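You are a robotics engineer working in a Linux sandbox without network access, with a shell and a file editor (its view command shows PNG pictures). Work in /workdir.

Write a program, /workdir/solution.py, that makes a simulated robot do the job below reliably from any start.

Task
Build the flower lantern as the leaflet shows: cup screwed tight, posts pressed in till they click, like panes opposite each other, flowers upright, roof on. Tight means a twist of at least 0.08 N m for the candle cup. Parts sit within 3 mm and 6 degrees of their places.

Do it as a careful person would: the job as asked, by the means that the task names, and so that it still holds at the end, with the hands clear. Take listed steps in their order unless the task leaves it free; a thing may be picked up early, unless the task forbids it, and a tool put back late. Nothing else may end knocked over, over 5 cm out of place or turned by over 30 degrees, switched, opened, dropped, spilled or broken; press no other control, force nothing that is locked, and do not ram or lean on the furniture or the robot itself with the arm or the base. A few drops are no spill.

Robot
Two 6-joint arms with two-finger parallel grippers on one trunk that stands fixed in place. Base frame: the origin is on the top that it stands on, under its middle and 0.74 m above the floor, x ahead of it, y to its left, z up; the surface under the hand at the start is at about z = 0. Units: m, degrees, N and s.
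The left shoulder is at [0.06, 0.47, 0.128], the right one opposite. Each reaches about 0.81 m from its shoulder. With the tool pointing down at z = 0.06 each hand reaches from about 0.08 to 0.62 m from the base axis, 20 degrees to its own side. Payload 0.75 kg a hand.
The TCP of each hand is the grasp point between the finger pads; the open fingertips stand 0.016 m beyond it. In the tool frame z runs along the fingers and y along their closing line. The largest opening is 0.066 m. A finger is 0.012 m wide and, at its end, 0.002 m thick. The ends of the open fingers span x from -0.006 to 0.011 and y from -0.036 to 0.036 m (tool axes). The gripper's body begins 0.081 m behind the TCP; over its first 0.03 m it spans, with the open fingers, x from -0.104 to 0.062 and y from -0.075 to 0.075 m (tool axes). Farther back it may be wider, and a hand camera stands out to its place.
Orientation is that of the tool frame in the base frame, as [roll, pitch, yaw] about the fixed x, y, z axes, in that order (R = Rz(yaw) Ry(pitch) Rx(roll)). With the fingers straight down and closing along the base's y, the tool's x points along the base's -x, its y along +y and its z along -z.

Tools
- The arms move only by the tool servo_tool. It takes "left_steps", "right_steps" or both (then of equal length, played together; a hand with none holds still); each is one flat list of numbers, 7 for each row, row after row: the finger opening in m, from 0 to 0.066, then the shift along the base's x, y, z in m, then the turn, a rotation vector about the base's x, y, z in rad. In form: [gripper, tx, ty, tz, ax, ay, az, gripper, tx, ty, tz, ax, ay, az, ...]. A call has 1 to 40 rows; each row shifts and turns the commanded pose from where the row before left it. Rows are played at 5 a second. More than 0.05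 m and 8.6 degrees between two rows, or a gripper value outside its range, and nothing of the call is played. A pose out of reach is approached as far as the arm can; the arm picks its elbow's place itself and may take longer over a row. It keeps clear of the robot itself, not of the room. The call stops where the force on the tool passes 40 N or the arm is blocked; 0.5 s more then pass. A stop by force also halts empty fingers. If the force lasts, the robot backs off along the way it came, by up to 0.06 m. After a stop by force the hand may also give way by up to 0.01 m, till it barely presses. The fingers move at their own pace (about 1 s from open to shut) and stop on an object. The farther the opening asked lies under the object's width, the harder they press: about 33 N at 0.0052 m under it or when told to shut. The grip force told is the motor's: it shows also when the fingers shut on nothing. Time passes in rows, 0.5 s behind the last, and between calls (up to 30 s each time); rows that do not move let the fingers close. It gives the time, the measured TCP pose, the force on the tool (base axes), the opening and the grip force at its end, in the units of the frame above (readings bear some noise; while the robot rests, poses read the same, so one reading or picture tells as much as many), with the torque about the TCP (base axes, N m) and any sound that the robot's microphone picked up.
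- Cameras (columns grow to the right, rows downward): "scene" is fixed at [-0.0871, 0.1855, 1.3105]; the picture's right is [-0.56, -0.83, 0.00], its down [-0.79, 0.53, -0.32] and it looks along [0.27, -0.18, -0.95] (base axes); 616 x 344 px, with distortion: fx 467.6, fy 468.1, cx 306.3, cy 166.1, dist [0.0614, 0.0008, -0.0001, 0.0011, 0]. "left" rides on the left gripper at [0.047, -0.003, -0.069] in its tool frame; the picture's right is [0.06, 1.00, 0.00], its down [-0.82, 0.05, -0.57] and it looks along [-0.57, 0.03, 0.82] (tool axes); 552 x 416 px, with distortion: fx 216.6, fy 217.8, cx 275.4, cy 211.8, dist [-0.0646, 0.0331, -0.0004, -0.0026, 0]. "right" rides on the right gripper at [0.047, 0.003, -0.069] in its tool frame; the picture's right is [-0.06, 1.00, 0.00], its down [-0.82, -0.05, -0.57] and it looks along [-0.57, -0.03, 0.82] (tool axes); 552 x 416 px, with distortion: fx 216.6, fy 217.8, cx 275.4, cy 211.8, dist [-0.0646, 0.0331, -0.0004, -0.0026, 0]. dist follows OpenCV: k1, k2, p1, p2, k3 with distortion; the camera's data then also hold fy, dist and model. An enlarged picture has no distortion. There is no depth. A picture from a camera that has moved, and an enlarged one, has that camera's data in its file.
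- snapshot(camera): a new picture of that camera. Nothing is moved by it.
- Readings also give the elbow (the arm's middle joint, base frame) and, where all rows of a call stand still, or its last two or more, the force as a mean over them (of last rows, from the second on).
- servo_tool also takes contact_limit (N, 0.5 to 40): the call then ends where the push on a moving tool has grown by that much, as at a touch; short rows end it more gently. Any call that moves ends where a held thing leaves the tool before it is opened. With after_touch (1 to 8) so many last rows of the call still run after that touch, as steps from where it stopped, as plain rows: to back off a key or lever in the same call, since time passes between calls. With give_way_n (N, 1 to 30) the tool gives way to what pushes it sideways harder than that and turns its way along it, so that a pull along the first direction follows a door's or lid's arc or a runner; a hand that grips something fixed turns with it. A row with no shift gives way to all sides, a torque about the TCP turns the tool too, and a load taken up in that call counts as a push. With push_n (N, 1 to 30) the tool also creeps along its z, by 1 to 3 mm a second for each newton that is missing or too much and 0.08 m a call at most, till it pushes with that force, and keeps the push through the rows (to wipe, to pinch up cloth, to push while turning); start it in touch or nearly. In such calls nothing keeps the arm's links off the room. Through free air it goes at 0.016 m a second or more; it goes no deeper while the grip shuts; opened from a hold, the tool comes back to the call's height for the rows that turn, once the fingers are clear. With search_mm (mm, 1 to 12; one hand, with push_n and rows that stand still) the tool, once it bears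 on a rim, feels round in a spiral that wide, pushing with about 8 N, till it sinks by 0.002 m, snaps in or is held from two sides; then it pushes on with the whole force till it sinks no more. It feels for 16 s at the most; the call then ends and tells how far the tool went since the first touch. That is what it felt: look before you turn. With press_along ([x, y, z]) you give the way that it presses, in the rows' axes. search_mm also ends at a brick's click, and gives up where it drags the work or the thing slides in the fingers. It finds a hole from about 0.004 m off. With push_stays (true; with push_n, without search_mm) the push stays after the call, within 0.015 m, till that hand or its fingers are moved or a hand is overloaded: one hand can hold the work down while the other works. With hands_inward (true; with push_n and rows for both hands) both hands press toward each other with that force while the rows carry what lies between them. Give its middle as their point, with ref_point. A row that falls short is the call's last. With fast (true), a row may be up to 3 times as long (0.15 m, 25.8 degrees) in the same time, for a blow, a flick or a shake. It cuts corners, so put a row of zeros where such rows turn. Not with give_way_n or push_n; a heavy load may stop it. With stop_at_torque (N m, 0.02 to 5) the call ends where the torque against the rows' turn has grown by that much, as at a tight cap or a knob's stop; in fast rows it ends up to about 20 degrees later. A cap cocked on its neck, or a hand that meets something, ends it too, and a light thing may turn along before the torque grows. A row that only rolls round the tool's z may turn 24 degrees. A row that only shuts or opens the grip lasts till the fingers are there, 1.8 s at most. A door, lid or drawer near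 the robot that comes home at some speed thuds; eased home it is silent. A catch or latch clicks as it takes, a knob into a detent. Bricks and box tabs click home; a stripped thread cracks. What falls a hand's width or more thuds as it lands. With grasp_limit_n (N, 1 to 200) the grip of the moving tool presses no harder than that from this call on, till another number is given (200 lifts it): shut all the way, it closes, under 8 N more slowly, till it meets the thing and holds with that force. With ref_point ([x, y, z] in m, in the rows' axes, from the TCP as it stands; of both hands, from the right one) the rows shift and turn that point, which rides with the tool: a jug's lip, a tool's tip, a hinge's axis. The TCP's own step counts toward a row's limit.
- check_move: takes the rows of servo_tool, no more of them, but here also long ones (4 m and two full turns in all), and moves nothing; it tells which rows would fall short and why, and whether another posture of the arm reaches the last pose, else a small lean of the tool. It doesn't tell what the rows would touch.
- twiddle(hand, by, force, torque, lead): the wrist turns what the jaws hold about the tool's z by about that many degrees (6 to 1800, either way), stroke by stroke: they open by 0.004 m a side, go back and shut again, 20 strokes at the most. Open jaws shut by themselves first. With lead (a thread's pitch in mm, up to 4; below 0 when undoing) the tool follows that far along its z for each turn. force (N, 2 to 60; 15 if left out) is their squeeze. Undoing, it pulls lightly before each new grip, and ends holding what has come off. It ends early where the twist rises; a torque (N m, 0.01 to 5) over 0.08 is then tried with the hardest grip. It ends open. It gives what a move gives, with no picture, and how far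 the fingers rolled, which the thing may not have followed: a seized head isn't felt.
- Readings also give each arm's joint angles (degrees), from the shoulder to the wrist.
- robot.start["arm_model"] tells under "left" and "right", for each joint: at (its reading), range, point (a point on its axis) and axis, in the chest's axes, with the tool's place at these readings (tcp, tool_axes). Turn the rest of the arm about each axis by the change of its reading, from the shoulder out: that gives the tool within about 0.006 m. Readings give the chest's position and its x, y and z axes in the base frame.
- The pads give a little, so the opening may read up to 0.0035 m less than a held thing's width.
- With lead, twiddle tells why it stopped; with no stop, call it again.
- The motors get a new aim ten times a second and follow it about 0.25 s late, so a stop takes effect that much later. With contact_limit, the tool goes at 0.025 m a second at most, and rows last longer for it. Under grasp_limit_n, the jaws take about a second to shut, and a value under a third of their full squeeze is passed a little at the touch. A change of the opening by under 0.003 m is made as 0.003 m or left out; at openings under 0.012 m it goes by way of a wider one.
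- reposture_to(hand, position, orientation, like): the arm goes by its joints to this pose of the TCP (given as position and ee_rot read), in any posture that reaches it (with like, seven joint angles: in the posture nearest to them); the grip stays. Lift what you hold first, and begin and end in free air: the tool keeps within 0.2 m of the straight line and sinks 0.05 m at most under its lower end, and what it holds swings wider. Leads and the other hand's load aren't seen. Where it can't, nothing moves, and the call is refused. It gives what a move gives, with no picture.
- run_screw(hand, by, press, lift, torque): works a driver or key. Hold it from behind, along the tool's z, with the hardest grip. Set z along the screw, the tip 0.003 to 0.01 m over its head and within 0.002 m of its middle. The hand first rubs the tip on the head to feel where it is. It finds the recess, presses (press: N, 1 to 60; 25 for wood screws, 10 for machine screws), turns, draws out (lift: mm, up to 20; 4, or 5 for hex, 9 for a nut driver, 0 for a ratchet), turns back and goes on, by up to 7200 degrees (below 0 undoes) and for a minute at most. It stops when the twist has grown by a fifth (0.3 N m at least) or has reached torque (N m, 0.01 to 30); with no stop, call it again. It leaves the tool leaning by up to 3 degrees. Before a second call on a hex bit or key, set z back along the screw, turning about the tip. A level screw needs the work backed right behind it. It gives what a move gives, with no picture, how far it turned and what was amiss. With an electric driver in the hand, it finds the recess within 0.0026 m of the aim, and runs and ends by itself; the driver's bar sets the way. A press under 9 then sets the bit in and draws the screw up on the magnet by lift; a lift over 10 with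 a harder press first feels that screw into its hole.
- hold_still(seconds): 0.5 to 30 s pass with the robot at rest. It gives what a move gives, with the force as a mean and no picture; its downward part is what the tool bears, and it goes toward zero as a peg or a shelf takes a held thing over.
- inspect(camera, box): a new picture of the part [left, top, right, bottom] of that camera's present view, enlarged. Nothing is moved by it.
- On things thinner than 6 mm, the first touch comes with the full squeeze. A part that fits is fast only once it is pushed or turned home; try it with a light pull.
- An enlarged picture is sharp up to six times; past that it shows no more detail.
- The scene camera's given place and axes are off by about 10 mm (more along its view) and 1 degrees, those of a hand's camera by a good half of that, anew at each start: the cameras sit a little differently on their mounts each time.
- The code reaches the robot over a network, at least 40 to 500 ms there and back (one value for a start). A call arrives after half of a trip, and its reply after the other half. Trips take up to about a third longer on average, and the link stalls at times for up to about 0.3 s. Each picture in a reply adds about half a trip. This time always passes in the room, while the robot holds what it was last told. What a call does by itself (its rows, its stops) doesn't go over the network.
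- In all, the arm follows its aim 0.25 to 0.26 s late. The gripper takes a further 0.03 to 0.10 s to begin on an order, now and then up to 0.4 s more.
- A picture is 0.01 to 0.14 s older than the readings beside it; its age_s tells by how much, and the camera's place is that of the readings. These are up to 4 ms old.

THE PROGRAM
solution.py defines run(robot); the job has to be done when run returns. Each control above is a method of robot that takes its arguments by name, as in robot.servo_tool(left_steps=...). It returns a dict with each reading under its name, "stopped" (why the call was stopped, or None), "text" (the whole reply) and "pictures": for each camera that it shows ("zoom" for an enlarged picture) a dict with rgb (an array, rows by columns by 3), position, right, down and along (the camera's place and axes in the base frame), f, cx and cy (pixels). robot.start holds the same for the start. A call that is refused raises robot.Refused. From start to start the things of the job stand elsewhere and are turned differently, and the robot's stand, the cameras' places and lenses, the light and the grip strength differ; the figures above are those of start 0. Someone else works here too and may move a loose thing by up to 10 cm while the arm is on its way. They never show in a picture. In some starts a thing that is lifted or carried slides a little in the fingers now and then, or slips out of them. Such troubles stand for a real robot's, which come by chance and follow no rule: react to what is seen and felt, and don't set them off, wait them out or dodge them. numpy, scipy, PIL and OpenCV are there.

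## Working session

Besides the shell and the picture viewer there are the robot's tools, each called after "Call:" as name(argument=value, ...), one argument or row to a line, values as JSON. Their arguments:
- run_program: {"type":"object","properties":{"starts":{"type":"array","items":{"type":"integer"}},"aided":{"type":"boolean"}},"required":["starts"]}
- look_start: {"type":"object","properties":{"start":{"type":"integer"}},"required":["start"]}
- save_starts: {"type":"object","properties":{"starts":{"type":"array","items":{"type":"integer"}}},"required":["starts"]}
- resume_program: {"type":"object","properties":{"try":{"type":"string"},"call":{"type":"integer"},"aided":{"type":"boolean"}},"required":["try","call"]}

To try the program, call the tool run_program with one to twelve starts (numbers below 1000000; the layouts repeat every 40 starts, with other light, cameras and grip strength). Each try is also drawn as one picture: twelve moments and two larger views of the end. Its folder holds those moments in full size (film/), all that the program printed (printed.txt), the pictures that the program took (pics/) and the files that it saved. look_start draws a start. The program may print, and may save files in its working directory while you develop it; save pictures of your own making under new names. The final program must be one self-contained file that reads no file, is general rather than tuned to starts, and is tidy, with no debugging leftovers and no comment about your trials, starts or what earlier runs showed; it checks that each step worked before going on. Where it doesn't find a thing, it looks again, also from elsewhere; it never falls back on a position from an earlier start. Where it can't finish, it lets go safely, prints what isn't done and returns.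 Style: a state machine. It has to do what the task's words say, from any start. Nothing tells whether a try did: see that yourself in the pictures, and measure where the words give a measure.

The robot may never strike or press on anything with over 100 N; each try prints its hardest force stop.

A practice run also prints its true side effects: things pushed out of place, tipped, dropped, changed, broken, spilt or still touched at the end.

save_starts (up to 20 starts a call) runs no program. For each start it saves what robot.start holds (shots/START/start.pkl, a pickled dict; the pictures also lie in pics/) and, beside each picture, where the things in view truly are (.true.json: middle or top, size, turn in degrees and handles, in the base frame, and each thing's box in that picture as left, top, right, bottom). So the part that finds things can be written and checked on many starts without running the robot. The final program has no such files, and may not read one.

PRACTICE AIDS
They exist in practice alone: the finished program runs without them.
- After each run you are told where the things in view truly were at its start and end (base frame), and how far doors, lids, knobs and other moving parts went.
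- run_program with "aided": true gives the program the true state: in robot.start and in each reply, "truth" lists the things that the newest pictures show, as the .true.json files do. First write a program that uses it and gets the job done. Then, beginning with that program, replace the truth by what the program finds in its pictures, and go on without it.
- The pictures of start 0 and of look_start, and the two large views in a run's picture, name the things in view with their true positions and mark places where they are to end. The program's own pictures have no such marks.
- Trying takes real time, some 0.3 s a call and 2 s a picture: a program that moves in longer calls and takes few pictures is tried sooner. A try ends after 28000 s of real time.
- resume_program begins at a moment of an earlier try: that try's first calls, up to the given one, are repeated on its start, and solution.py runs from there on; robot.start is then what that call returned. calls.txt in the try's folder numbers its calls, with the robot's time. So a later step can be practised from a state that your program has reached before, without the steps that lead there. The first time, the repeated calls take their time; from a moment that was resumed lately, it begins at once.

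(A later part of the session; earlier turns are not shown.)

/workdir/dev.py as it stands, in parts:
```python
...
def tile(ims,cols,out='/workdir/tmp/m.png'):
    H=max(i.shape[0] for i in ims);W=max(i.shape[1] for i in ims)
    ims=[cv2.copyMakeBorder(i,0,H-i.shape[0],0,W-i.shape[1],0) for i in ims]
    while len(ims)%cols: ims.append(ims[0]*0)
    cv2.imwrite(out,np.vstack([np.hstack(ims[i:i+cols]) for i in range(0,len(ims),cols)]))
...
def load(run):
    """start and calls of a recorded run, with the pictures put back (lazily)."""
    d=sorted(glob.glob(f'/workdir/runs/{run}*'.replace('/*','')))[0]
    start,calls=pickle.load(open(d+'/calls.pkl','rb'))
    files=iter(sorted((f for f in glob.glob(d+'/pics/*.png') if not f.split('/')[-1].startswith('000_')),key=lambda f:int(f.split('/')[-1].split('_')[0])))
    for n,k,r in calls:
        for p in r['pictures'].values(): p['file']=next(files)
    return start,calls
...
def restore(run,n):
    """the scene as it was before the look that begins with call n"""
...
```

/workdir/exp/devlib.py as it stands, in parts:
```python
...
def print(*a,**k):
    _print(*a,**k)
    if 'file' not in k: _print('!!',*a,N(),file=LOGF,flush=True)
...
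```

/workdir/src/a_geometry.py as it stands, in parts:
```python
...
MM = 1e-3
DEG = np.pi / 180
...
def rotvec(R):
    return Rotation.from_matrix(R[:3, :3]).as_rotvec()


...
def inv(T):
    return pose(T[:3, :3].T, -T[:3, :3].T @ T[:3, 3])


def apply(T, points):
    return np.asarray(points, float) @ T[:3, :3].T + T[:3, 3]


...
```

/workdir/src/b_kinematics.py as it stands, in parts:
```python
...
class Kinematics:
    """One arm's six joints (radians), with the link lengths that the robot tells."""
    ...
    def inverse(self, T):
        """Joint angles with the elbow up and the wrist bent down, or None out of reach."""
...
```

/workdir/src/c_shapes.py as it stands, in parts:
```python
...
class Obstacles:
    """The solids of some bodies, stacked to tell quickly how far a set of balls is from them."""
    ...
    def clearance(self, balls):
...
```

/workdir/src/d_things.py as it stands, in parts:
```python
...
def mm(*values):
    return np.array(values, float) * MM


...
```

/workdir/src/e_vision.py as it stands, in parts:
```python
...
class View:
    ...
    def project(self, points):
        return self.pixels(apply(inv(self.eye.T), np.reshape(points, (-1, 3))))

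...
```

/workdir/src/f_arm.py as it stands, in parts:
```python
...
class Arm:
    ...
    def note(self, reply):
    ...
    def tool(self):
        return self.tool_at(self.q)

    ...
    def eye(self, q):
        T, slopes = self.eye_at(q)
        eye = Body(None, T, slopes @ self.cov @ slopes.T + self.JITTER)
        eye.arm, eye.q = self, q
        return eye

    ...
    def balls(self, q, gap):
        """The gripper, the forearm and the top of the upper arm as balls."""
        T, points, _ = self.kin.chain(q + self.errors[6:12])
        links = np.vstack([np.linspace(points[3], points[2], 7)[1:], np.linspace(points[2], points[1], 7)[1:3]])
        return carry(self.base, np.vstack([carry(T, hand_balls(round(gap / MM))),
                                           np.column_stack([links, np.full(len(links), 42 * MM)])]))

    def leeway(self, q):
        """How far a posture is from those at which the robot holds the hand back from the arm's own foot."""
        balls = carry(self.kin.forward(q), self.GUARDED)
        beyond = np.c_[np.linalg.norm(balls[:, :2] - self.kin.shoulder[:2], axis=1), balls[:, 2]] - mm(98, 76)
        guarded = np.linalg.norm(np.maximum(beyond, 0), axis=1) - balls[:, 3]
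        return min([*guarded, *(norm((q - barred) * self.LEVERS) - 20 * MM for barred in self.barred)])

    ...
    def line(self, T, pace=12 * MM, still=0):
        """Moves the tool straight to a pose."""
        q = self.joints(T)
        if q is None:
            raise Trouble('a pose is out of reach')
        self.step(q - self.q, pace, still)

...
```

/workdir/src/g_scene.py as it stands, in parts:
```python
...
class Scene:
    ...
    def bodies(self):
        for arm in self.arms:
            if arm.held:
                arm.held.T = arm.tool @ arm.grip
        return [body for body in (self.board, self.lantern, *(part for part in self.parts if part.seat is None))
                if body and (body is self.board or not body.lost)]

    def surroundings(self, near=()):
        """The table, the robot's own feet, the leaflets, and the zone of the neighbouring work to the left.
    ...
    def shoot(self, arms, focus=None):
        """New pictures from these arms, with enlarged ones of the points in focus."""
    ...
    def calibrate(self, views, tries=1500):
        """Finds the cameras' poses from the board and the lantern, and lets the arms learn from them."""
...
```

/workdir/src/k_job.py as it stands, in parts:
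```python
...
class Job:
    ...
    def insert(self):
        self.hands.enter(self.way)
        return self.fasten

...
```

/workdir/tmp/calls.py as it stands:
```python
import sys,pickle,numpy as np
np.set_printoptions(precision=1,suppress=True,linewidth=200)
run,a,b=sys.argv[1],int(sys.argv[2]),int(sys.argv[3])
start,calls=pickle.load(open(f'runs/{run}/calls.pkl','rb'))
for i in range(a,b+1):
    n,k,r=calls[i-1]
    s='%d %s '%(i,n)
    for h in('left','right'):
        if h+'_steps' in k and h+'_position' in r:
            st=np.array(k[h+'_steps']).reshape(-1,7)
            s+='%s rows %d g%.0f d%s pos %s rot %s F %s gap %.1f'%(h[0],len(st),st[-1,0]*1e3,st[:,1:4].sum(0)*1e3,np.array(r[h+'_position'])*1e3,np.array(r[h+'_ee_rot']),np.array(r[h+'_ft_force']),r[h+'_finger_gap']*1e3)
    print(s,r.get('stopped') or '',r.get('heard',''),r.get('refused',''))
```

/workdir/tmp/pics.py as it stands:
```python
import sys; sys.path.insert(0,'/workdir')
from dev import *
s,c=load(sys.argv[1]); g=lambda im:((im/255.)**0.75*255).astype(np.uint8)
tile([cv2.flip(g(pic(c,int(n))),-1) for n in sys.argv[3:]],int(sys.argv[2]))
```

```bash
cd /workdir && cat > tmp/st2.py <<'E'
import sys; sys.path.insert(0,'/workdir')
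from dev import *
run,h=sys.argv[1],int(sys.argv[2])
S=pickle.load(open(f'runs/{run}/states.pkl','rb'))
s,c=pickle.load(open(f'runs/{run}/calls.pkl','rb')); K=Kinematics(s,['left','right'][h])
for k in sorted(S):
    a=S[k]['arms'][h]; d=np.r_[(a['aim'][:3,3]-a['read'][:3,3])*1e3,rotvec(a['aim']@inv(a['read']))/DEG]
    if int(sys.argv[3])<k<int(sys.argv[4]): print(k,d.round(1),'lagq',((K.inverse(a['aim'])-a['q'])/DEG).round(1),'q',(a['q']/DEG).round(0))
for i,(n,k,r) in enumerate(c):
    if r.get('stopped') and int(sys.argv[3])<i<int(sys.argv[4]): print(i+1,r['stopped'])
E
python tmp/st2.py 022_start17 0 0 560; python tmp/calls.py 022_start17 470 484
```

```text
61 [-0.5 -2.9  1.8 -0.2 -0.1 -0.3] lagq [ 0.4  0.  -0.5  0.2  0.2  0.1] q [  33.   18.  101.   24.   95. -108.]
65 [-0.7 -2.6  4.  -0.8 -0.6 -0.4] lagq [ 0.4 -0.5 -0.3 -0.3 -0.1  0.1] q [  75.   32.   79.  -13.  109. -160.]
70 [ 0.1 -2.7  5.9 -1.3 -0.5  0.3] lagq [ 0.1 -1.1 -0.1  0.1 -0.2  0.4] q [ 63.  -4. 128.  -0.  57. 106.]
80 [-2.  -0.6  8.1 -1.1 -0.6 -0.2] lagq [ 0.5 -0.5 -1.2  0.   0.4  0.3] q [  58.  -29.  103.    0.   98. -117.]
83 [-0.8 -0.6  5.8 -0.8 -0.2  0.3] lagq [ 0.  -0.2 -0.8  0.3  0.3  0.4] q [  53.    5.   70.    7.  107. -112.]
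86 [-3.1  1.2  6.7 -1.4 -0.6  0. ] lagq [ 0.3 -1.3  0.   0.2 -0.2  0.3] q [ 60. -10.  93.  -3.  95.  48.]
89 [ 0.2 -0.2  2.8 -0.5  0.  -0.1] lagq [-0.1 -0.4 -0.1  0.2  0.2 -0.3] q [  56.   15.  104.   21.   92. -154.]
93 [-0.1 -1.   3.8 -0.3 -0.3  0.7] lagq [ 0.1 -1.   0.   0.2  0.   0.8] q [  36.  -14.  140.   38.   70. -129.]
98 [-1.2 -2.   1.9 -0.5 -0.1 -0.1] lagq [ 0.3 -0.2 -0.2 -0.  -0.1  0.2] q [ 82. -10. 132.   0.  57. 111.]
110 [ 1.1 -2.6  8.9 -1.2 -0.9  0. ] lagq [ 0.1 -1.  -0.  -0.  -0.5  0.1] q [ 54.  37.  65.  -0.  78. 112.]
128 [-0.  -1.7  7.2 -0.8 -0.8  0.1] lagq [ 0.2 -0.9  0.3 -0.2 -0.4  0.3] q [ 53.  38.  66.   3.  77. 160.]
151 [ 0.8 -2.8  8.9 -1.1 -0.8 -0.4] lagq [ 0.1 -0.9 -0.1 -0.  -0.4 -0.3] q [ 54.  37.  68.   0.  75. 160.]
168 [ 1.1 -1.7  7.6 -1.  -0.9 -0.6] lagq [ 0.1 -1.   0.3 -0.2 -0.6 -0.5] q [ 54.  37.  68.   1.  74. 160.]
188 [ 0.7 -2.6  8.4 -1.  -0.7 -1.6] lagq [ 0.1 -0.9 -0.1  0.  -0.3 -1.5] q [ 54.  38.  66.  -0.  76. 161.]
217 [ 0.6 -0.2 -3.1 -2.3 -0.3 -0.9] lagq [-0.5 -1.3  3.   1.1 -3.7 -1.6] q [ 55.  38.  63.  -2.  78. 161.]
243 [ 0.2 -0.3 14.3 -1.2 -0.8 -1. ] lagq [-0.  -1.5 -0.1  0.   0.2 -1. ] q [ 54.  36.  61.   0.  83. 159.]
251 [-2.2  4.6 -1.8 -0.3  0.1 -1.6] lagq [-0.2 -0.6  1.3 -0.5 -0.5 -1.9] q [ 32.  15.  87.   7. 102. 137.]
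255 [-2.7  3.3 -3.8  0.4 -0.6 -1.2] lagq [ 0.8 -0.6  1.8 -0.8 -1.   0.4] q [ 70.   7. 105. -26.  93. 130.]
259 [ -0.3   2.6 -10.3   1.5  -0.2  -1.2] lagq [ 0.6  1.1  1.1 -1.5 -1.4 -0. ] q [ 37. -10. 125.   1.  65. 111.]
270 [ 2.   1.3 -0.6  0.6 -1.2 -1.4] lagq [ 0.2 -0.2  0.5 -1.3 -0.5 -1. ] q [ 54.  36.  60.   0.  85. 111.]
291 [-0.7  0.5  7.6 -0.4 -1.2 -1.1] lagq [ 0.3 -1.3  0.8 -0.8 -0.6 -0.8] q [ 54.  37.  55.  -0.  89. 111.]
300 [-0.6  0.3 -8.6  0.9 -0.3 -1.3] lagq [ 0.7  0.4  1.2 -0.8 -1.5 -1. ] q [  7. -25. 127.  20.  76.  91.]
313 [-1.2 -0.3 -2.5  0.4 -0.8 -1.5] lagq [ 0.3 -0.1  0.6 -0.5 -0.4 -1.4] q [ 48.  39.  47.  13.  79. 136.]
340 [-1.7  3.6 17.  -0.8 -1.7 -1. ] lagq [ 0.  -2.3  1.  -0.5 -0.2 -1.1] q [ 47.  39.  46.  14.  82. 134.]
349 [-1.7  1.7 -7.9  0.5 -1.8 -1.2] lagq [ 0.7 -1.1  2.7 -1.4 -3.1 -0. ] q [ 26. -15. 116.  -4.  71.  24.]
364 [-4.4  0.8 -0.1 -0.1 -2.1 -1.4] lagq [ 1.1 -2.1  4.  -1.9 -2.9 -0. ] q [64. 38. 47. -8. 91. 61.]
384 [-2.4  0.8 -0.9 -0.4 -1.7 -1.4] lagq [ 0.7 -2.   4.  -1.3 -3.2 -0.4] q [64. 37. 47. -8. 91. 60.]
416 [-2.3  0.1 -0.9 -0.2 -2.  -1.4] lagq [ 0.8 -1.8  3.6 -1.6 -2.9 -0.4] q [65. 36. 44. -8. 95. 60.]
425 [-3.3  2.9 -8.2 -1.4 -0.9 -1.1] lagq [-0.8 -1.4  3.2  1.  -3.2 -2. ] q [ 21.   2.  97.  -2.  82. -71.]
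446 [-2.6  3.4 11.4 -3.2 -2.1 -1.2] lagq [-0.3 -4.6  5.8  0.6 -4.9 -1.5] q [ 47.  35.  51.  -0.  94. -45.]
474 [-3.6  1.9 -1.4 -2.1 -1.2 -1.4] lagq [-0.  -6.2 11.6  0.5 -7.8 -1.2] q [ 47.  45.  27.  -1. 111. -47.]
504 [ 2.1 -0.1  7.6 -0.4 -1.5 -0.8] lagq [-0.1 -0.9 -0.2 -0.  -0.5 -0.9] q [17. 12. 86. -1. 82. 14.]
517 [ 4.4 -4.4  2.2 -1.  -0.4 -0.7] lagq [-0.3  0.5 -1.2  0.3 -0.3 -1. ] q [55. 21. 75. -0. 85. 52.]
524 [ 3.5 -4.2  2.1 -0.9 -0.2 -1.2] lagq [-0.2  0.5 -1.3  0.3 -0.  -1.4] q [54. 22. 73.  2. 87. 52.]
539 [ 3.  -3.  14.2 -2.2 -1.3 -0.9] lagq [-0.2 -1.1 -1.   0.2 -0.4 -1.1] q [54. 22. 73.  2. 88. 51.]
202 stopped in row 35 (left hand): the torque grew by the amount asked; the commanded pose is now the measured one
233 stopped in row 3 (left hand): the torque grew by the amount asked; the commanded pose is now the measured one
470 servo_tool l rows 1 g0 d[-0.4  0.3 -3. ] pos [416.1  90.3 139. ] rot [-179.    -0.4   86.6] F [-0.2  0.8 16.3] gap 15.1   
471 servo_tool l rows 1 g0 d[-0.2  0.3 -3. ] pos [416.3  90.3 137.7] rot [-179.    -1.    86.5] F [-4.3  5.4 15.1] gap 15.2  snap 
472 servo_tool l rows 3 g0 d[ 5.8 -2.5 25.1] pos [416.8  89.5 137.9] rot [-178.1   -2.8   86.3] F [-7.8  7.8 -4.7] gap 15.2   
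473 servo_tool l rows 2 g38 d[0. 0. 0.] pos [417.6  89.1 137.9] rot [-178.3   -2.6   86.5] F [-1.   1.3 -0.6] gap 38.2   
474 servo_tool l rows 7 g38 d[ 3.9 -4.6 51.1] pos [423.5  83.8 193.1] rot [-178.8   -2.3   86.7] F [-8.7  9.7 -5.5] gap 38.2   
475 hold_still    
476 snapshot    
477 inspect    
478 hold_still    
479 snapshot    
480 inspect    
481 servo_tool r rows 40 g66 d[  -9.7 -393.1   69.7] pos [ 272.2 -348.5  310.8] rot [-179.2    1.2 -137.2] F [4.3 3.3 3.7] gap 66.0   
482 servo_tool r rows 4 g66 d[-18.2 -17.4  -0.2] pos [ 252.8 -366.9  311.8] rot [ 178.6    0.3 -135.1] F [3.9 2.3 3.2] gap 66.0   
483 servo_tool l rows 38 g38 d[ 40.5 267.2 -17.8] pos [435.3  96.  219. ] rot [178.3  -2.6  86.4] F [-2.3  2.4 -0.2] gap 38.2   
484 servo_tool l rows 1 g38 d[0. 0. 0.] pos [435.4  95.7 220.1] rot [178.1  -2.5  86.4] F [-2.5  2.7  0.3] gap 38.2   
```

```bash
cd /workdir && cat tmp/rt.py; python tmp/calls.py 022_start17 484 504
```

```text
import sys,os,shutil,types; sys.path.insert(0,'/workdir')
import dev
os.makedirs('/tmp/rep',exist_ok=True); os.chdir('/tmp/rep')
g={}; exec(compile(open(f'/workdir/runs/{sys.argv[1]}/solution.py').read(),'s','exec'),g)
np=g['np']; P=g['Planner']; f=P.route
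def route(s,arm,goal,near=()):
    r=f(s,arm,goal,near)
    if r is None:
        sc=s.scene; print('FAIL',g['N'](),arm.hand,np.degrees(arm.q),np.degrees(goal),'slack',arm.kin.slack(arm.q),arm.kin.slack(goal))
        print(arm.tool[:3,3],arm.tool_at(goal)[:3,3])
        for q in(arm.q,goal):
            b=arm.balls(q,arm.gap)
            if arm.held: b=np.vstack([b,g['carry'](arm.tool_at(q)@arm.grip,arm.held.kind.balls)])
            print([(getattr(o,'name','x'),round(g['Obstacles']([o]).clearance(b)*1e3)) for o in [x for x in sc.bodies() if x is not arm.held]+sc.surroundings(near)+[sc.other(arm).body()]])
        raise dev.Halt()
    return r
P.route=route
try: g['run'](dev.Replay(sys.argv[1]))
except dev.Halt: pass
484 servo_tool l rows 1 g38 d[0. 0. 0.] pos [435.4  95.7 220.1] rot [178.1  -2.5  86.4] F [-2.5  2.7  0.3] gap 38.2   
485 servo_tool l rows 2 g38 d[0. 0. 0.] pos [435.4  95.7 220.1] rot [178.1  -2.5  86.4] F [-2.2  2.3 -0.3] gap 38.2   
486 servo_tool r rows 1 g66 d[0.6 1.2 1.2] pos [ 252.2 -367.5  311.8] rot [ 178.5    0.2 -135. ] F [2.1 1.7 2. ] gap 66.0   
487 servo_tool r rows 2 g66 d[0. 0. 0.] pos [ 252.1 -367.5  311.8] rot [ 178.5    0.3 -135. ] F [4.2 1.9 2.1] gap 66.0   
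488 servo_tool r rows 2 g66 d[-0.8 -1.8 -1.7] pos [ 252.1 -368.6  311.4] rot [ 178.4    0.3 -135. ] F [3.5 2.3 4.3] gap 66.0   
489 servo_tool l rows 1 g38 d[ 0.1 -0.3  1.2] pos [435.6  95.5 220.2] rot [178.   -2.4  86.5] F [-2.2  2.  -0.3] gap 38.2   
490 servo_tool l rows 2 g38 d[0. 0. 0.] pos [435.6  95.4 220.3] rot [178.   -2.4  86.5] F [-2.1  1.6  0.6] gap 38.2   
491 servo_tool r rows 1 g66 d[0.1 0.1 0.9] pos [ 251.1 -369.   310.9] rot [ 178.4    0.2 -135. ] F [3.5 1.6 2.3] gap 66.0   
492 servo_tool r rows 2 g66 d[0. 0. 0.] pos [ 251.1 -369.   310.9] rot [ 178.4    0.2 -135. ] F [2.8 1.  2.7] gap 66.0   
493 servo_tool r rows 2 g66 d[-0.1 -0.1 -1.3] pos [ 251.  -368.8  310.7] rot [ 178.3    0.2 -135. ] F [0.6 0.5 1.1] gap 66.0   
494 servo_tool l rows 1 g38 d[ 0.2 -0.3  0.2] pos [437.7  93.4 211.1] rot [178.3  -2.8  86.3] F [ 5.2 -5.7  1.1] gap 38.2   
495 servo_tool l rows 2 g38 d[0. 0. 0.] pos [437.2  94.  208.9] rot [178.6  -3.2  86.3] F [ 6.5 -6.3  0.5] gap 38.2   
496 servo_tool r rows 1 g66 d[-0.7 -0.1  0.4] pos [ 250.9 -369.1  310.2] rot [ 178.2    0.1 -134.9] F [0.5 0.7 0.2] gap 66.0   
497 servo_tool r rows 2 g66 d[0. 0. 0.] pos [ 250.8 -369.2  310.2] rot [ 178.2    0.1 -134.9] F [1.7 0.4 0. ] gap 66.0   
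498 servo_tool r rows 2 g66 d[ 1.   0.1 -0.6] pos [ 250.5 -369.3  310.2] rot [ 178.2    0.1 -135. ] F [-1.2 -0.2  0. ] gap 66.0   
499 servo_tool l rows 1 g38 d[  1.5  -1.3 -11.5] pos [437.3  94.5 207.2] rot [178.7  -3.4  86.4] F [-4.3  4.  -1.9] gap 38.2   
500 servo_tool l rows 2 g38 d[0. 0. 0.] pos [438.   93.9 205.7] rot [178.6  -3.4  86.4] F [ 4.  -4.3  2. ] gap 38.2   
501 servo_tool r rows 1 g66 d[-1.  -0.4  0.1] pos [ 250.5 -369.8  310.2] rot [ 178.1    0.1 -134.9] F [-1.5 -0.2 -3.5] gap 66.0   
502 servo_tool r rows 2 g66 d[0. 0. 0.] pos [ 250.5 -369.8  310.3] rot [ 178.1    0.  -134.9] F [-0.2 -0.1 -2.4] gap 66.0   
503 servo_tool l rows 40 g38 d[ 22.  260.4 -39. ] pos [458.4 353.  166.3] rot [179.3  -0.4 177.1] F [ 9.6 -2.5  1.4] gap 38.2   
504 servo_tool l rows 1 g38 d[0. 0. 0.] pos [458.3 353.  166.3] rot [179.3  -0.4 177.1] F [ 8.4 -2.8  1.2] gap 38.2   
```

```bash
cd /workdir && sed -n 1,45p runs/022_start21/log.txt | cut -c1-200; python tmp/calls.py 022_start21 68 100; python tmp/pics.py 022_start21 2 72 73; ls runs/022_start21 runs/022_start21/film
```

```text
> survey #2 t 1.9
survey [351.9, 119.5, 0.0, 0.0, 0.0, 0.0] [7, 7] lhhl
   found roof #60 [426.57 316.99  11.3 ] tilt 1 sup 0.95/408 score 1.41
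   found candle #60 [221.69 195.36  11.28] tilt 1 sup 0.91/168 score 1.37
   found cup #60 [205.97 468.04   5.96] tilt 25 sup 0.95/84 score 1.35
   calib #65 l 1.2/0.1 429/446 pl 0.00 [-0.4, -0.1, -0.0]
   calib #69 l 1.2/0.2 600/693 pl 0.00 [-0.4, -0.1, -0.0]
   found cup #69 [207.85 467.53   6.31] tilt 27 sup 0.86/717 score 1.26
== fetch #69 cup left rest cost 5.3 tilt 33 short 0
   calib #74 l 0.8/0.1 283/313 pl 0.00 [-0.4, -0.1, -0.0]
   measure cup #74 [1.3, 0.1, -0.3, -0.5, -1.6, -0.0] sup 0.64 n 418
    #77 servo_tool STOP stopped in row 4 (left hand): the force on the tool passed its limit at 43 N (the readings are from after the stop); the commanded pose is now the measured one []
!! Setback in "fetch": stopped in row 4 (left hand): the force on the tool passed its limit at 43 N (the readings are from after the stop); the commanded pose is now the measured one #77
> recover #77 t 201.7
== fetch #82 cup left rest cost 4.8 tilt 33 short 0
   calib #86 l 0.7/0.1 290/331 pl 0.00 [-0.4, -0.1, -0.0]
   measure cup #86 [-0.5, -0.4, 0.4, -2.1, 2.2, 0.0] sup 0.67 n 423
   picked #89 gap 46.5 grip 28.4
> carry #91 t 227.5
   hover #96 True 0.8,-1.1,14.8|2 (1)
   calib #102 l 0.3/0.0 108/114 r 0.7/0.3 500/560 pl 0.93 [-0.2, -0.1, -0.0]
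   measure cup #102 [0.1, -0.1, 0.2, 4.6, 2.1, 0.1] sup 0.48 n 588
   measure cup #102 [-3.8, 2.3, 0.1, 10.0, 10.7, 6.5] sup 0.63 n 638
   measure cup #102 [-3.8, 2.3, 0.1, 10.0, 10.8, 7.8] sup 0.63 n 640
   hover #104 True -0.6,2.7,10.9|-3 0.5,0.1,10.6|-3 (2)
   calib #110 l 0.5/0.1 135/137 r 0.8/0.1 665/738 pl 0.96 [-0.2, 0.1, -0.0]
   measure cup #110 [-0.4, 0.3, 0.5, 0.7, 0.9, 0.0] sup 0.70 n 629
   measure cup #110 [-0.4, 0.3, 0.5, 0.8, 0.9, 0.5] sup 0.70 n 632
   measure cup #110 [-0.4, 0.3, 0.5, 0.8, 0.9, 0.6] sup 0.69 n 632
> set_down #110 t 264.7
   sink #117 False -0.2,-0.5,9.9|-1 0.7,-1.2,9.3|1 0.4,-0.2,6.9|1 0.1,1.0,5.0|3 0.2,1.9,-0.0|3 0.4,1.5,-0.1|11 1.1,-0.9,-1.4|20 (7)
== fetch #120 cup left direct cost 1.0 tilt 0 short 0
   calib #126 l 0.6/0.1 164/170 pl 1.00 [-0.1, -0.2, -0.0]
   measure cup #126 [-0.1, -0.3, 1.2, -0.9, -0.8, -0.0] sup 0.66 n 436
   picked #133 gap 44.1 grip 29.0
> carry #134 t 312.3
   hover #139 True 1.2,-1.7,16.8|0 1.0,-0.8,16.6|-1 (3)
   calib #145 l 0.2/0.1 284/369 r 0.9/0.2 494/527 pl 0.86 [-0.1, 0.3, 0.0]
   measure cup #145 [0.1, -0.1, 0.8, 0.2, 0.4, 0.0] sup 0.75 n 624
> insert #145 t 335.2
   hover #149 True -1.5,3.2,12.3|-6 -0.1,-0.2,19.8|-5 (4)
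   sink #160 True 0.8,-3.5,21.8|-1 0.8,-1.9,21.4|-0 0.4,-0.1,20.6|-2 0.4,0.3,20.5|-0 -0.5,-0.1,19.7|0 -0.6,0.1,18.3|2 -0.3,1.1,14.5|2 0.2,1.1,10.8|0 1.1,-1.9,9.6|2 1.3,-0.5,7.4|3 -0.1,0.2,3.7|1 (11)
> screw #160 t 351.8
   sink #162 False -0.2,0.3,3.6|7 -0.2,0.3,3.6|10 (2)
   calib #171 l 0.1/0.1 316/387 r 0.2/0.1 472/511 pl 0.87 [-0.4, 0.7, 0.0]
68 snapshot    
69 inspect    
70 servo_tool l rows 40 g66 d[-18.4  54.    4. ] pos [210.9 381.2 153.2] rot [ 175.5   -8.7 -151.6] F [ 4.2 -2.   2.2] gap 66.1   
71 servo_tool l rows 25 g66 d[  4.7  89.3 -76.3] pos [211.7 468.4  75.1] rot [-171.   -17.   172.8] F [-5.1  0.5  0.2] gap 66.1   
72 hold_still    
73 snapshot    
74 inspect    
75 servo_tool l rows 2 g66 d[ -3.5  -2.  -21.1] pos [213.  468.   57.6] rot [-172.7  -16.2  173.8] F [-0.2  1.3  3.6] gap 66.1   
76 servo_tool l rows 1 g66 d[-4.9 -1.4  0. ] pos [209.5 467.5  56.2] rot [-172.8  -17.   173.4] F [ 2.1 -0.5  0.7] gap 66.1   
77 servo_tool l rows 4 g66 d[ -8.   -3.2 -23.3] pos [212.8 461.8  45.4] rot [-171.1  -13.9  170.2] F [-1.4  0.9  3.5] gap 66.1 stopped in row 4 (left hand): the force on the tool passed its limit at 43 N (the readings are from after the stop); the commanded pose is now the measured one  
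78 servo_tool l rows 1 g66 d[2.8 0.3 2.4] pos [212.3 462.1  45.9] rot [-171.2  -14.1  170.6] F [-2.2  0.2 -2.9] gap 66.1   
79 servo_tool l rows 2 g66 d[0. 0. 0.] pos [212.6 462.3  46.1] rot [-171.3  -14.1  170.8] F [-2.3 -0.6 -2.5] gap 66.1   
80 servo_tool l rows 7 g66 d[12.2  6.  48.2] pos [224.2 467.7  91.3] rot [-171.2  -14.6  170.7] F [ 0.5  0.6 -4.6] gap 66.1   
81 servo_tool r rows 1 g66 d[-2.9 -1.1  0. ] pos [ 254.4 -380.7  313.4] rot [ 177.2    2.1 -132.5] F [3.5 1.1 2.5] gap 65.5   
82 servo_tool r rows 2 g66 d[0. 0. 0.] pos [ 254.3 -380.7  313.3] rot [ 177.2    2.1 -132.5] F [3.8 1.4 2.7] gap 65.5   
83 servo_tool l rows 7 g66 d[-10.6   1.1 -17.9] pos [216.5 468.7  78.8] rot [-173.3  -16.6  174.5] F [-0.1 -0.4  2.1] gap 66.1   
84 hold_still    
85 snapshot    
86 inspect    
87 servo_tool l rows 3 g66 d[-10.2  -1.5 -24.1] pos [207.5 467.5  56.3] rot [-172.1  -14.6  173.8] F [4.6 0.  0.9] gap 66.1   
88 servo_tool l rows 4 g66 d[ -7.   -3.  -23.2] pos [200.5 464.6  33.4] rot [-171.7  -14.   174.4] F [-0.2 -0.3  3.7] gap 66.1   
89 servo_tool l rows 2 g0 d[0. 0. 0.] pos [200.9 464.2  32.1] rot [-171.7  -14.   174.4] F [ 1.1 -1.   5.1] gap 46.5   
90 servo_tool l rows 5 g0 d[ 0.2  0.  32.9] pos [195.5 465.   60.4] rot [-171.3  -15.1  174.1] F [-0.2 -0.4 -6.3] gap 46.5   
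91 servo_tool l rows 1 g0 d[ 5.2 -0.7  4.9] pos [201.4 464.9  65. ] rot [-171.8  -14.1  174.7] F [-0.2  0.2 -5.8] gap 46.5   
92 servo_tool r rows 40 g66 d[153.5 388.  -79.2] pos [405.    3.6 225.7] rot [-154.6   39.3  -36.2] F [-7.3 -8.  -2.9] gap 65.5   
93 servo_tool r rows 12 g66 d[ -7.4  94.3 -56.5] pos [398.3  96.9 168.4] rot [-133.3   36.9  -11.1] F [-7.9 -8.7 -0.6] gap 65.5   
94 servo_tool l rows 40 g0 d[ 107.8 -154.9   97.3] pos [314.5 309.8 167. ] rot [168.7 -17.9 105.2] F [ 2.  -0.7  2. ] gap 46.5   
95 servo_tool l rows 10 g0 d[ -28.2   -5.4 -113.1] pos [285.1 303.7  54.4] rot [179.1 -29.7  92.2] F [ 0.6 -1.6  0.8] gap 46.5   
96 servo_tool l rows 1 g0 d[-1.6  0.9 -0. ] pos [284.6 304.2  53.9] rot [179.6 -29.9  91.4] F [ 0.7 -0.9  1.8] gap 46.5   
97 hold_still    
98 snapshot    
99 inspect    
100 hold_still    
runs/022_start21:
calls.pkl
calls.txt
film
film.png
log.txt
pics
printed.txt
solution.py
states.pkl

runs/022_start21/film:
00_0s.png
01_44s.png
02_83s.png
03_189s.png
04_279s.png
05_408s.png
06_575s.png
07_794s.png
08_1038s.png
09_1278s.png
10_1500s.png
11_1702s.pngTraceback (most recent call last):
  File "/workdir/tmp/pics.py", line 4, in <module>
    tile([cv2.flip(g(pic(c,int(n))),-1) for n in sys.argv[3:]],int(sys.argv[2]))
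                     ~~~^^^^^^^^^^
  File "/workdir/dev.py", line 43, in pic
    def pic(calls,n): return cv2.imread(next(iter(calls[n-1][2]['pictures'].values()))['file'])
                                        ~~~~^^^^^^^^^^^^^^^^^^^^^^^^^^^^^^^^^^^^^^^^^^
StopIteration
```

```bash
cd /workdir && python tmp/pics.py 022_start21 3 73 74 85 && python - <<'E'
import pickle
s,c=pickle.load(open('/workdir/runs/022_start21/calls.pkl','rb'))
print(c[76][2]['text'][:1200])
E
```

```text
time: 201.7
left_position: [0.2128, 0.4618, 0.0454]
left_ee_rot: [-171.1, -13.9, 170.2]
left_ft_force: [-1.4, 0.9, 3.5]
left_torque: [-0.29, -0.5, 0.03]
left_finger_gap: 0.0661
left_grasp_force: 0.0
left_joint angles: [-4.0, -15.4, 0.0, 146.2, 5.9, 64.9, -16.0]
left_elbow: [0.0381, 0.468, 0.433]
right_position: [0.2542, -0.3805, 0.3133]
right_ee_rot: [177.2, 2.1, -132.5]
right_ft_force: [0.3, -0.8, -0.1]
right_torque: [-0.02, -0.01, 0.01]
right_finger_gap: 0.0655
right_grasp_force: 0.0
right_joint angles: [21.6, -25.5, 0.0, 98.4, 3.5, 106.5, -25.0]
right_elbow: [-0.01, -0.4981, 0.424]
left joints allow a turn about the tool's z of: [60.0, -50.0]
chest position: [-0.0, -0.0, 0.1279]
chest axes: [[1.0, 0.0, 0.0001], [0.0, 1.0, 0.0001], [-0.0001, -0.0001, 1.0]]
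stops so far: 1, the hardest at 43 N
stopped in row 4 (left hand): the force on the tool passed its limit at 43 N (the readings are from after the stop); the commanded pose is now the measured one
```

View /workdir/tmp/m.png

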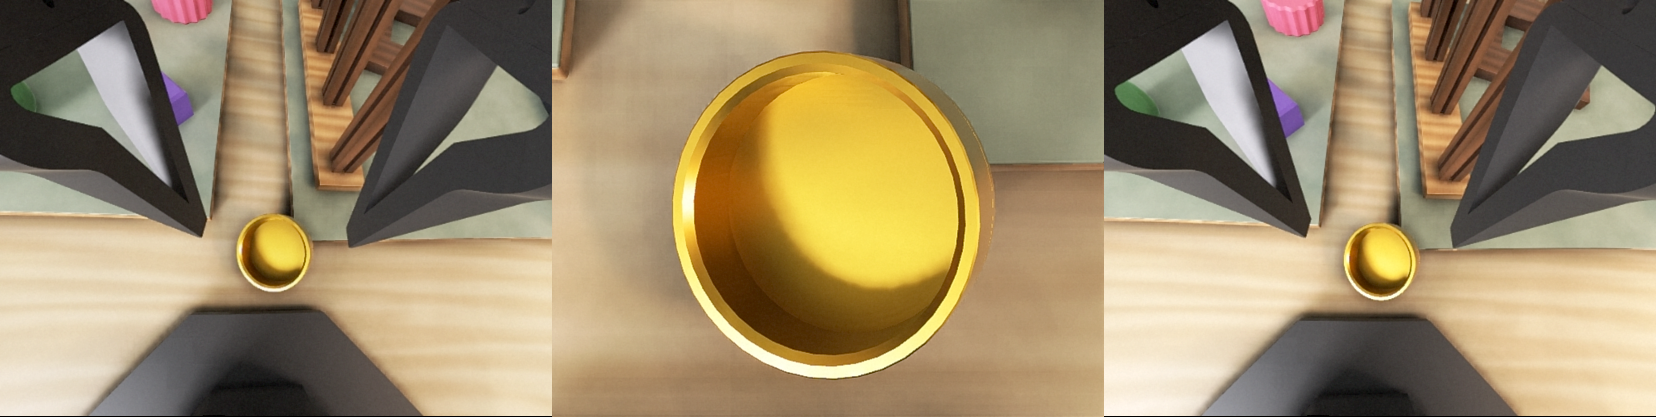

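```bash
cd /workdir && cat > tmp/near.py <<'E'
import sys; sys.path.insert(0,'/workdir')
from dev import *
run=sys.argv[1]; look=int(sys.argv[2])
S=pickle.load(open(f'runs/{run}/states.pkl','rb')); first=max(k for k in S if k<look)+1
sc,(arms,focus)=restore(run,first); sc.board.name='board'
s,c=pickle.load(open(f'runs/{run}/calls.pkl','rb')); arm=sc.arms[arms[0]]
for n in map(int,sys.argv[3:]):
    arm.note(c[n-1][2]); b=arm.balls(arm.q,arm.gap); out=[]
    for o in sc.bodies()+sc.surroundings([arm.tool[:3,3]]):
        O=Obstacles([o]); d=O.clearance(b)
        if d<0.03:
            k=int(np.argmin([O.clearance(x[None]) for x in b])); out.append((getattr(o,'name','fixed'),round(d*1e3,1),(apply(inv(arm.tool),b[k,:3])*1e3).round().tolist()))
    print(n,(arm.tool[:3,3]*1e3).round(1),'leeway %.1f'%(arm.leeway(arm.q)*1e3),out)
E
python tmp/near.py 022_start21 85 76 77 78 87 88 89
```

```text
76 [213.8 480.6  54.8] leeway 19.8 [('post', 5.9, [-0.0, -59.0, -85.0]), ('post', 16.7, [-85.0, -6.0, -120.0]), ('cup', 13.9, [-1.0, -34.0, 13.0]), ('fixed', 25.6, [-6.0, 42.0, -14.0])]
77 [217.  474.8  44. ] leeway 19.4 [('board', 25.2, [-1.0, -34.0, 14.0]), ('post', 7.2, [-0.0, -59.0, -97.0]), ('post', 8.4, [-85.0, -6.0, -120.0]), ('post', 25.8, [-100.0, -6.0, -115.0]), ('cup', 9.6, [2.0, 34.0, 14.0]), ('fixed', 18.9, [14.0, 44.0, -24.0])]
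78 [216.5 475.2  44.5] leeway 19.5 [('board', 25.7, [-1.0, -34.0, 14.0]), ('post', 7.2, [-0.0, -59.0, -97.0]), ('post', 9.3, [-85.0, -6.0, -120.0]), ('post', 26.5, [-100.0, -6.0, -115.0]), ('cup', 9.9, [2.0, 34.0, 13.0]), ('fixed', 19.4, [14.0, 44.0, -24.0])]
87 [211.8 480.7  54.9] leeway 18.1 [('post', 11.1, [0.0, -59.0, -85.0]), ('post', 19.7, [-100.0, -6.0, -115.0]), ('cup', 14.2, [-1.0, -34.0, 14.0]), ('fixed', 25.3, [-6.0, 42.0, -14.0])]
88 [204.8 478.   32.1] leeway 4.3 [('board', 17.7, [-1.0, -34.0, 14.0]), ('post', 14.6, [0.0, -59.0, -97.0]), ('post', 18.5, [-85.0, -6.0, -120.0]), ('cup', 8.1, [-1.0, -34.0, 14.0]), ('fixed', 12.4, [-10.0, 47.0, -35.0])]
89 [205.1 477.6  30.8] leeway 4.3 [('board', 14.9, [-1.0, -24.0, 13.0]), ('post', 14.2, [0.0, -59.0, -97.0]), ('post', 18.1, [-85.0, -6.0, -120.0]), ('cup', -1.0, [2.0, -24.0, 13.0]), ('fixed', 13.2, [-1.0, 24.0, 13.0])]
```

```bash
cd /workdir && cat >> tmp/near.py <<'E'
for n in map(int,sys.argv[3:]):
    arm.note(c[n-1][2])
    print(n,[(apply(inv(arm.tool)@p.T,mm((0,0,139),(0,0,127)))*1e3).round().tolist() for p in sc.parts[:2]])
E
python tmp/near.py 022_start21 85 76 77 87 88 | tail -4; python - <<'E'
import sys; sys.path.insert(0,'/workdir')
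from dev import *
run='022_start21'
S=pickle.load(open(f'runs/{run}/states.pkl','rb'))
ims=[]
for n in (102,145,171):
    first=max(k for k in S if k<n)+1
    sc,(arms,focus)=restore(run,first); sc.board.name='board'
    views=sc.shoot([sc.arms[i] for i in arms],focus); sc.calibrate(views)
    v=[v for v in views if v.eye.arm is sc.arms[1]][0]; a=sc.arms[0]
    im=cv2.resize(((v.rgb[:,:,::-1]/255.)**0.5*255).astype(np.uint8),None,fx=2,fy=2,interpolation=cv2.INTER_CUBIC)
    for b in a.balls(a.q,a.gap)[:24]:
        p=v.project(b[:3])[0]*2; d=apply(inv(v.eye.T),b[:3])[2]
        cv2.circle(im,(int(p[0]),int(p[1])),int(b[3]/d*217*2),(0,255,0),1)
    p=v.project(apply(a.tool,mm(0,0,-80)))[0]*2; x,y=int(np.clip(p[0]-250,0,604)),int(np.clip(p[1]-250,0,332))
    ims.append(cv2.flip(im[y:y+500,x:x+500],-1))
tile(ims,3)
E
```

```text
76 [[[-30.0, -62.0, -101.0], [-34.0, -61.0, -90.0]], [[-87.0, -56.0, -119.0], [-91.0, -55.0, -108.0]]]
77 [[[-32.0, -58.0, -109.0], [-35.0, -56.0, -97.0]], [[-89.0, -49.0, -124.0], [-92.0, -47.0, -113.0]]]
87 [[[-36.0, -63.0, -99.0], [-39.0, -62.0, -88.0]], [[-94.0, -58.0, -115.0], [-97.0, -56.0, -103.0]]]
88 [[[-38.0, -65.0, -122.0], [-41.0, -63.0, -111.0]], [[-96.0, -60.0, -137.0], [-99.0, -58.0, -126.0]]]
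```

View /workdir/tmp/m.png

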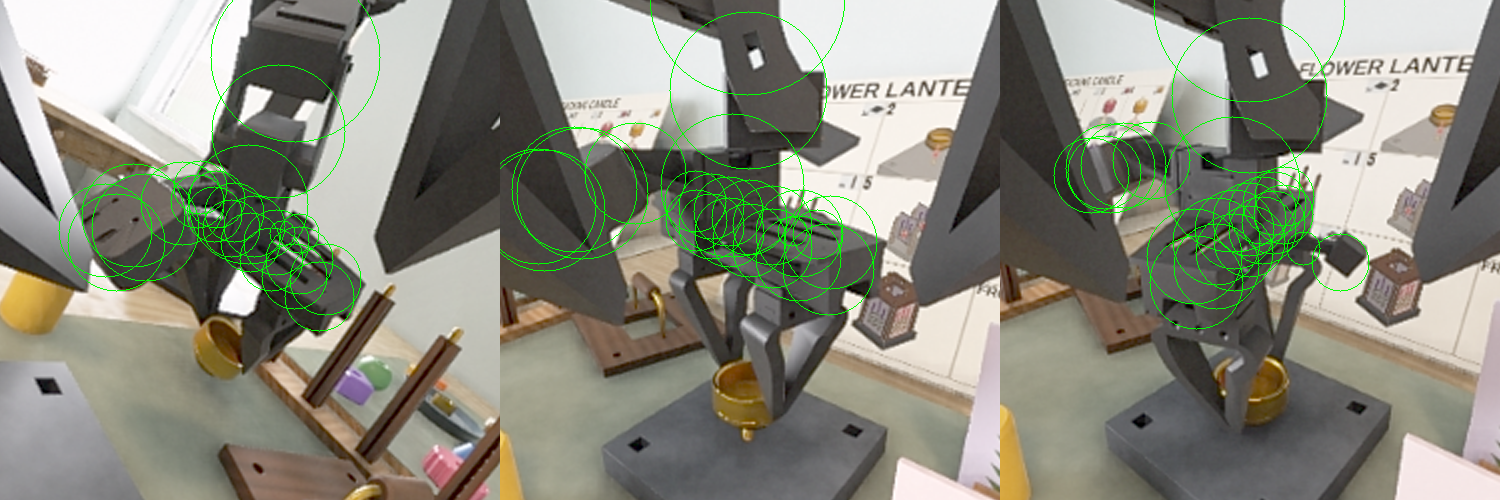

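```bash
cd /workdir && cat > tmp/rail.py <<'E'
import sys; sys.path.insert(0,'/workdir')
from dev import *
run='022_start21'
S=pickle.load(open(f'runs/{run}/states.pkl','rb'))
ims=[]
x0,x1,y1,z0,z1=map(float,sys.argv[1:6])
for n in (102,145,171):
    first=max(k for k in S if k<n)+1
    sc,(arms,focus)=restore(run,first); sc.board.name='board'
    views=sc.shoot([sc.arms[i] for i in arms],focus); sc.calibrate(views)
    v=[v for v in views if v.eye.arm is sc.arms[1]][0]; a=sc.arms[0]; K=4
    im=cv2.resize(((v.rgb[:,:,::-1]/255.)**0.5*255).astype(np.uint8),None,fx=K,fy=K,interpolation=cv2.INTER_CUBIC)
    C=np.array(list(itertools.product((x0,x1),(-y1,y1),(z0,z1))))
    P=(v.project(apply(a.tool,C*MM))+.5)*K
    for i in range(8):
        for j in range(i):
            if (C[i]!=C[j]).sum()==1: cv2.line(im,tuple(P[i].astype(int)),tuple(P[j].astype(int)),(0,255,0) if C[i][0]+C[j][0]>0 else (0,200,255),1)
    p=v.project(apply(a.tool,mm(0,0,-90)))[0]*K; x,y=int(p[0]-280),int(p[1]-220)
    ims.append(cv2.flip(im[y:y+440,x:x+560],-1))
tile(ims,3)
E
python tmp/rail.py -28 28 75 -111 -81
```

```text
(no output)
```

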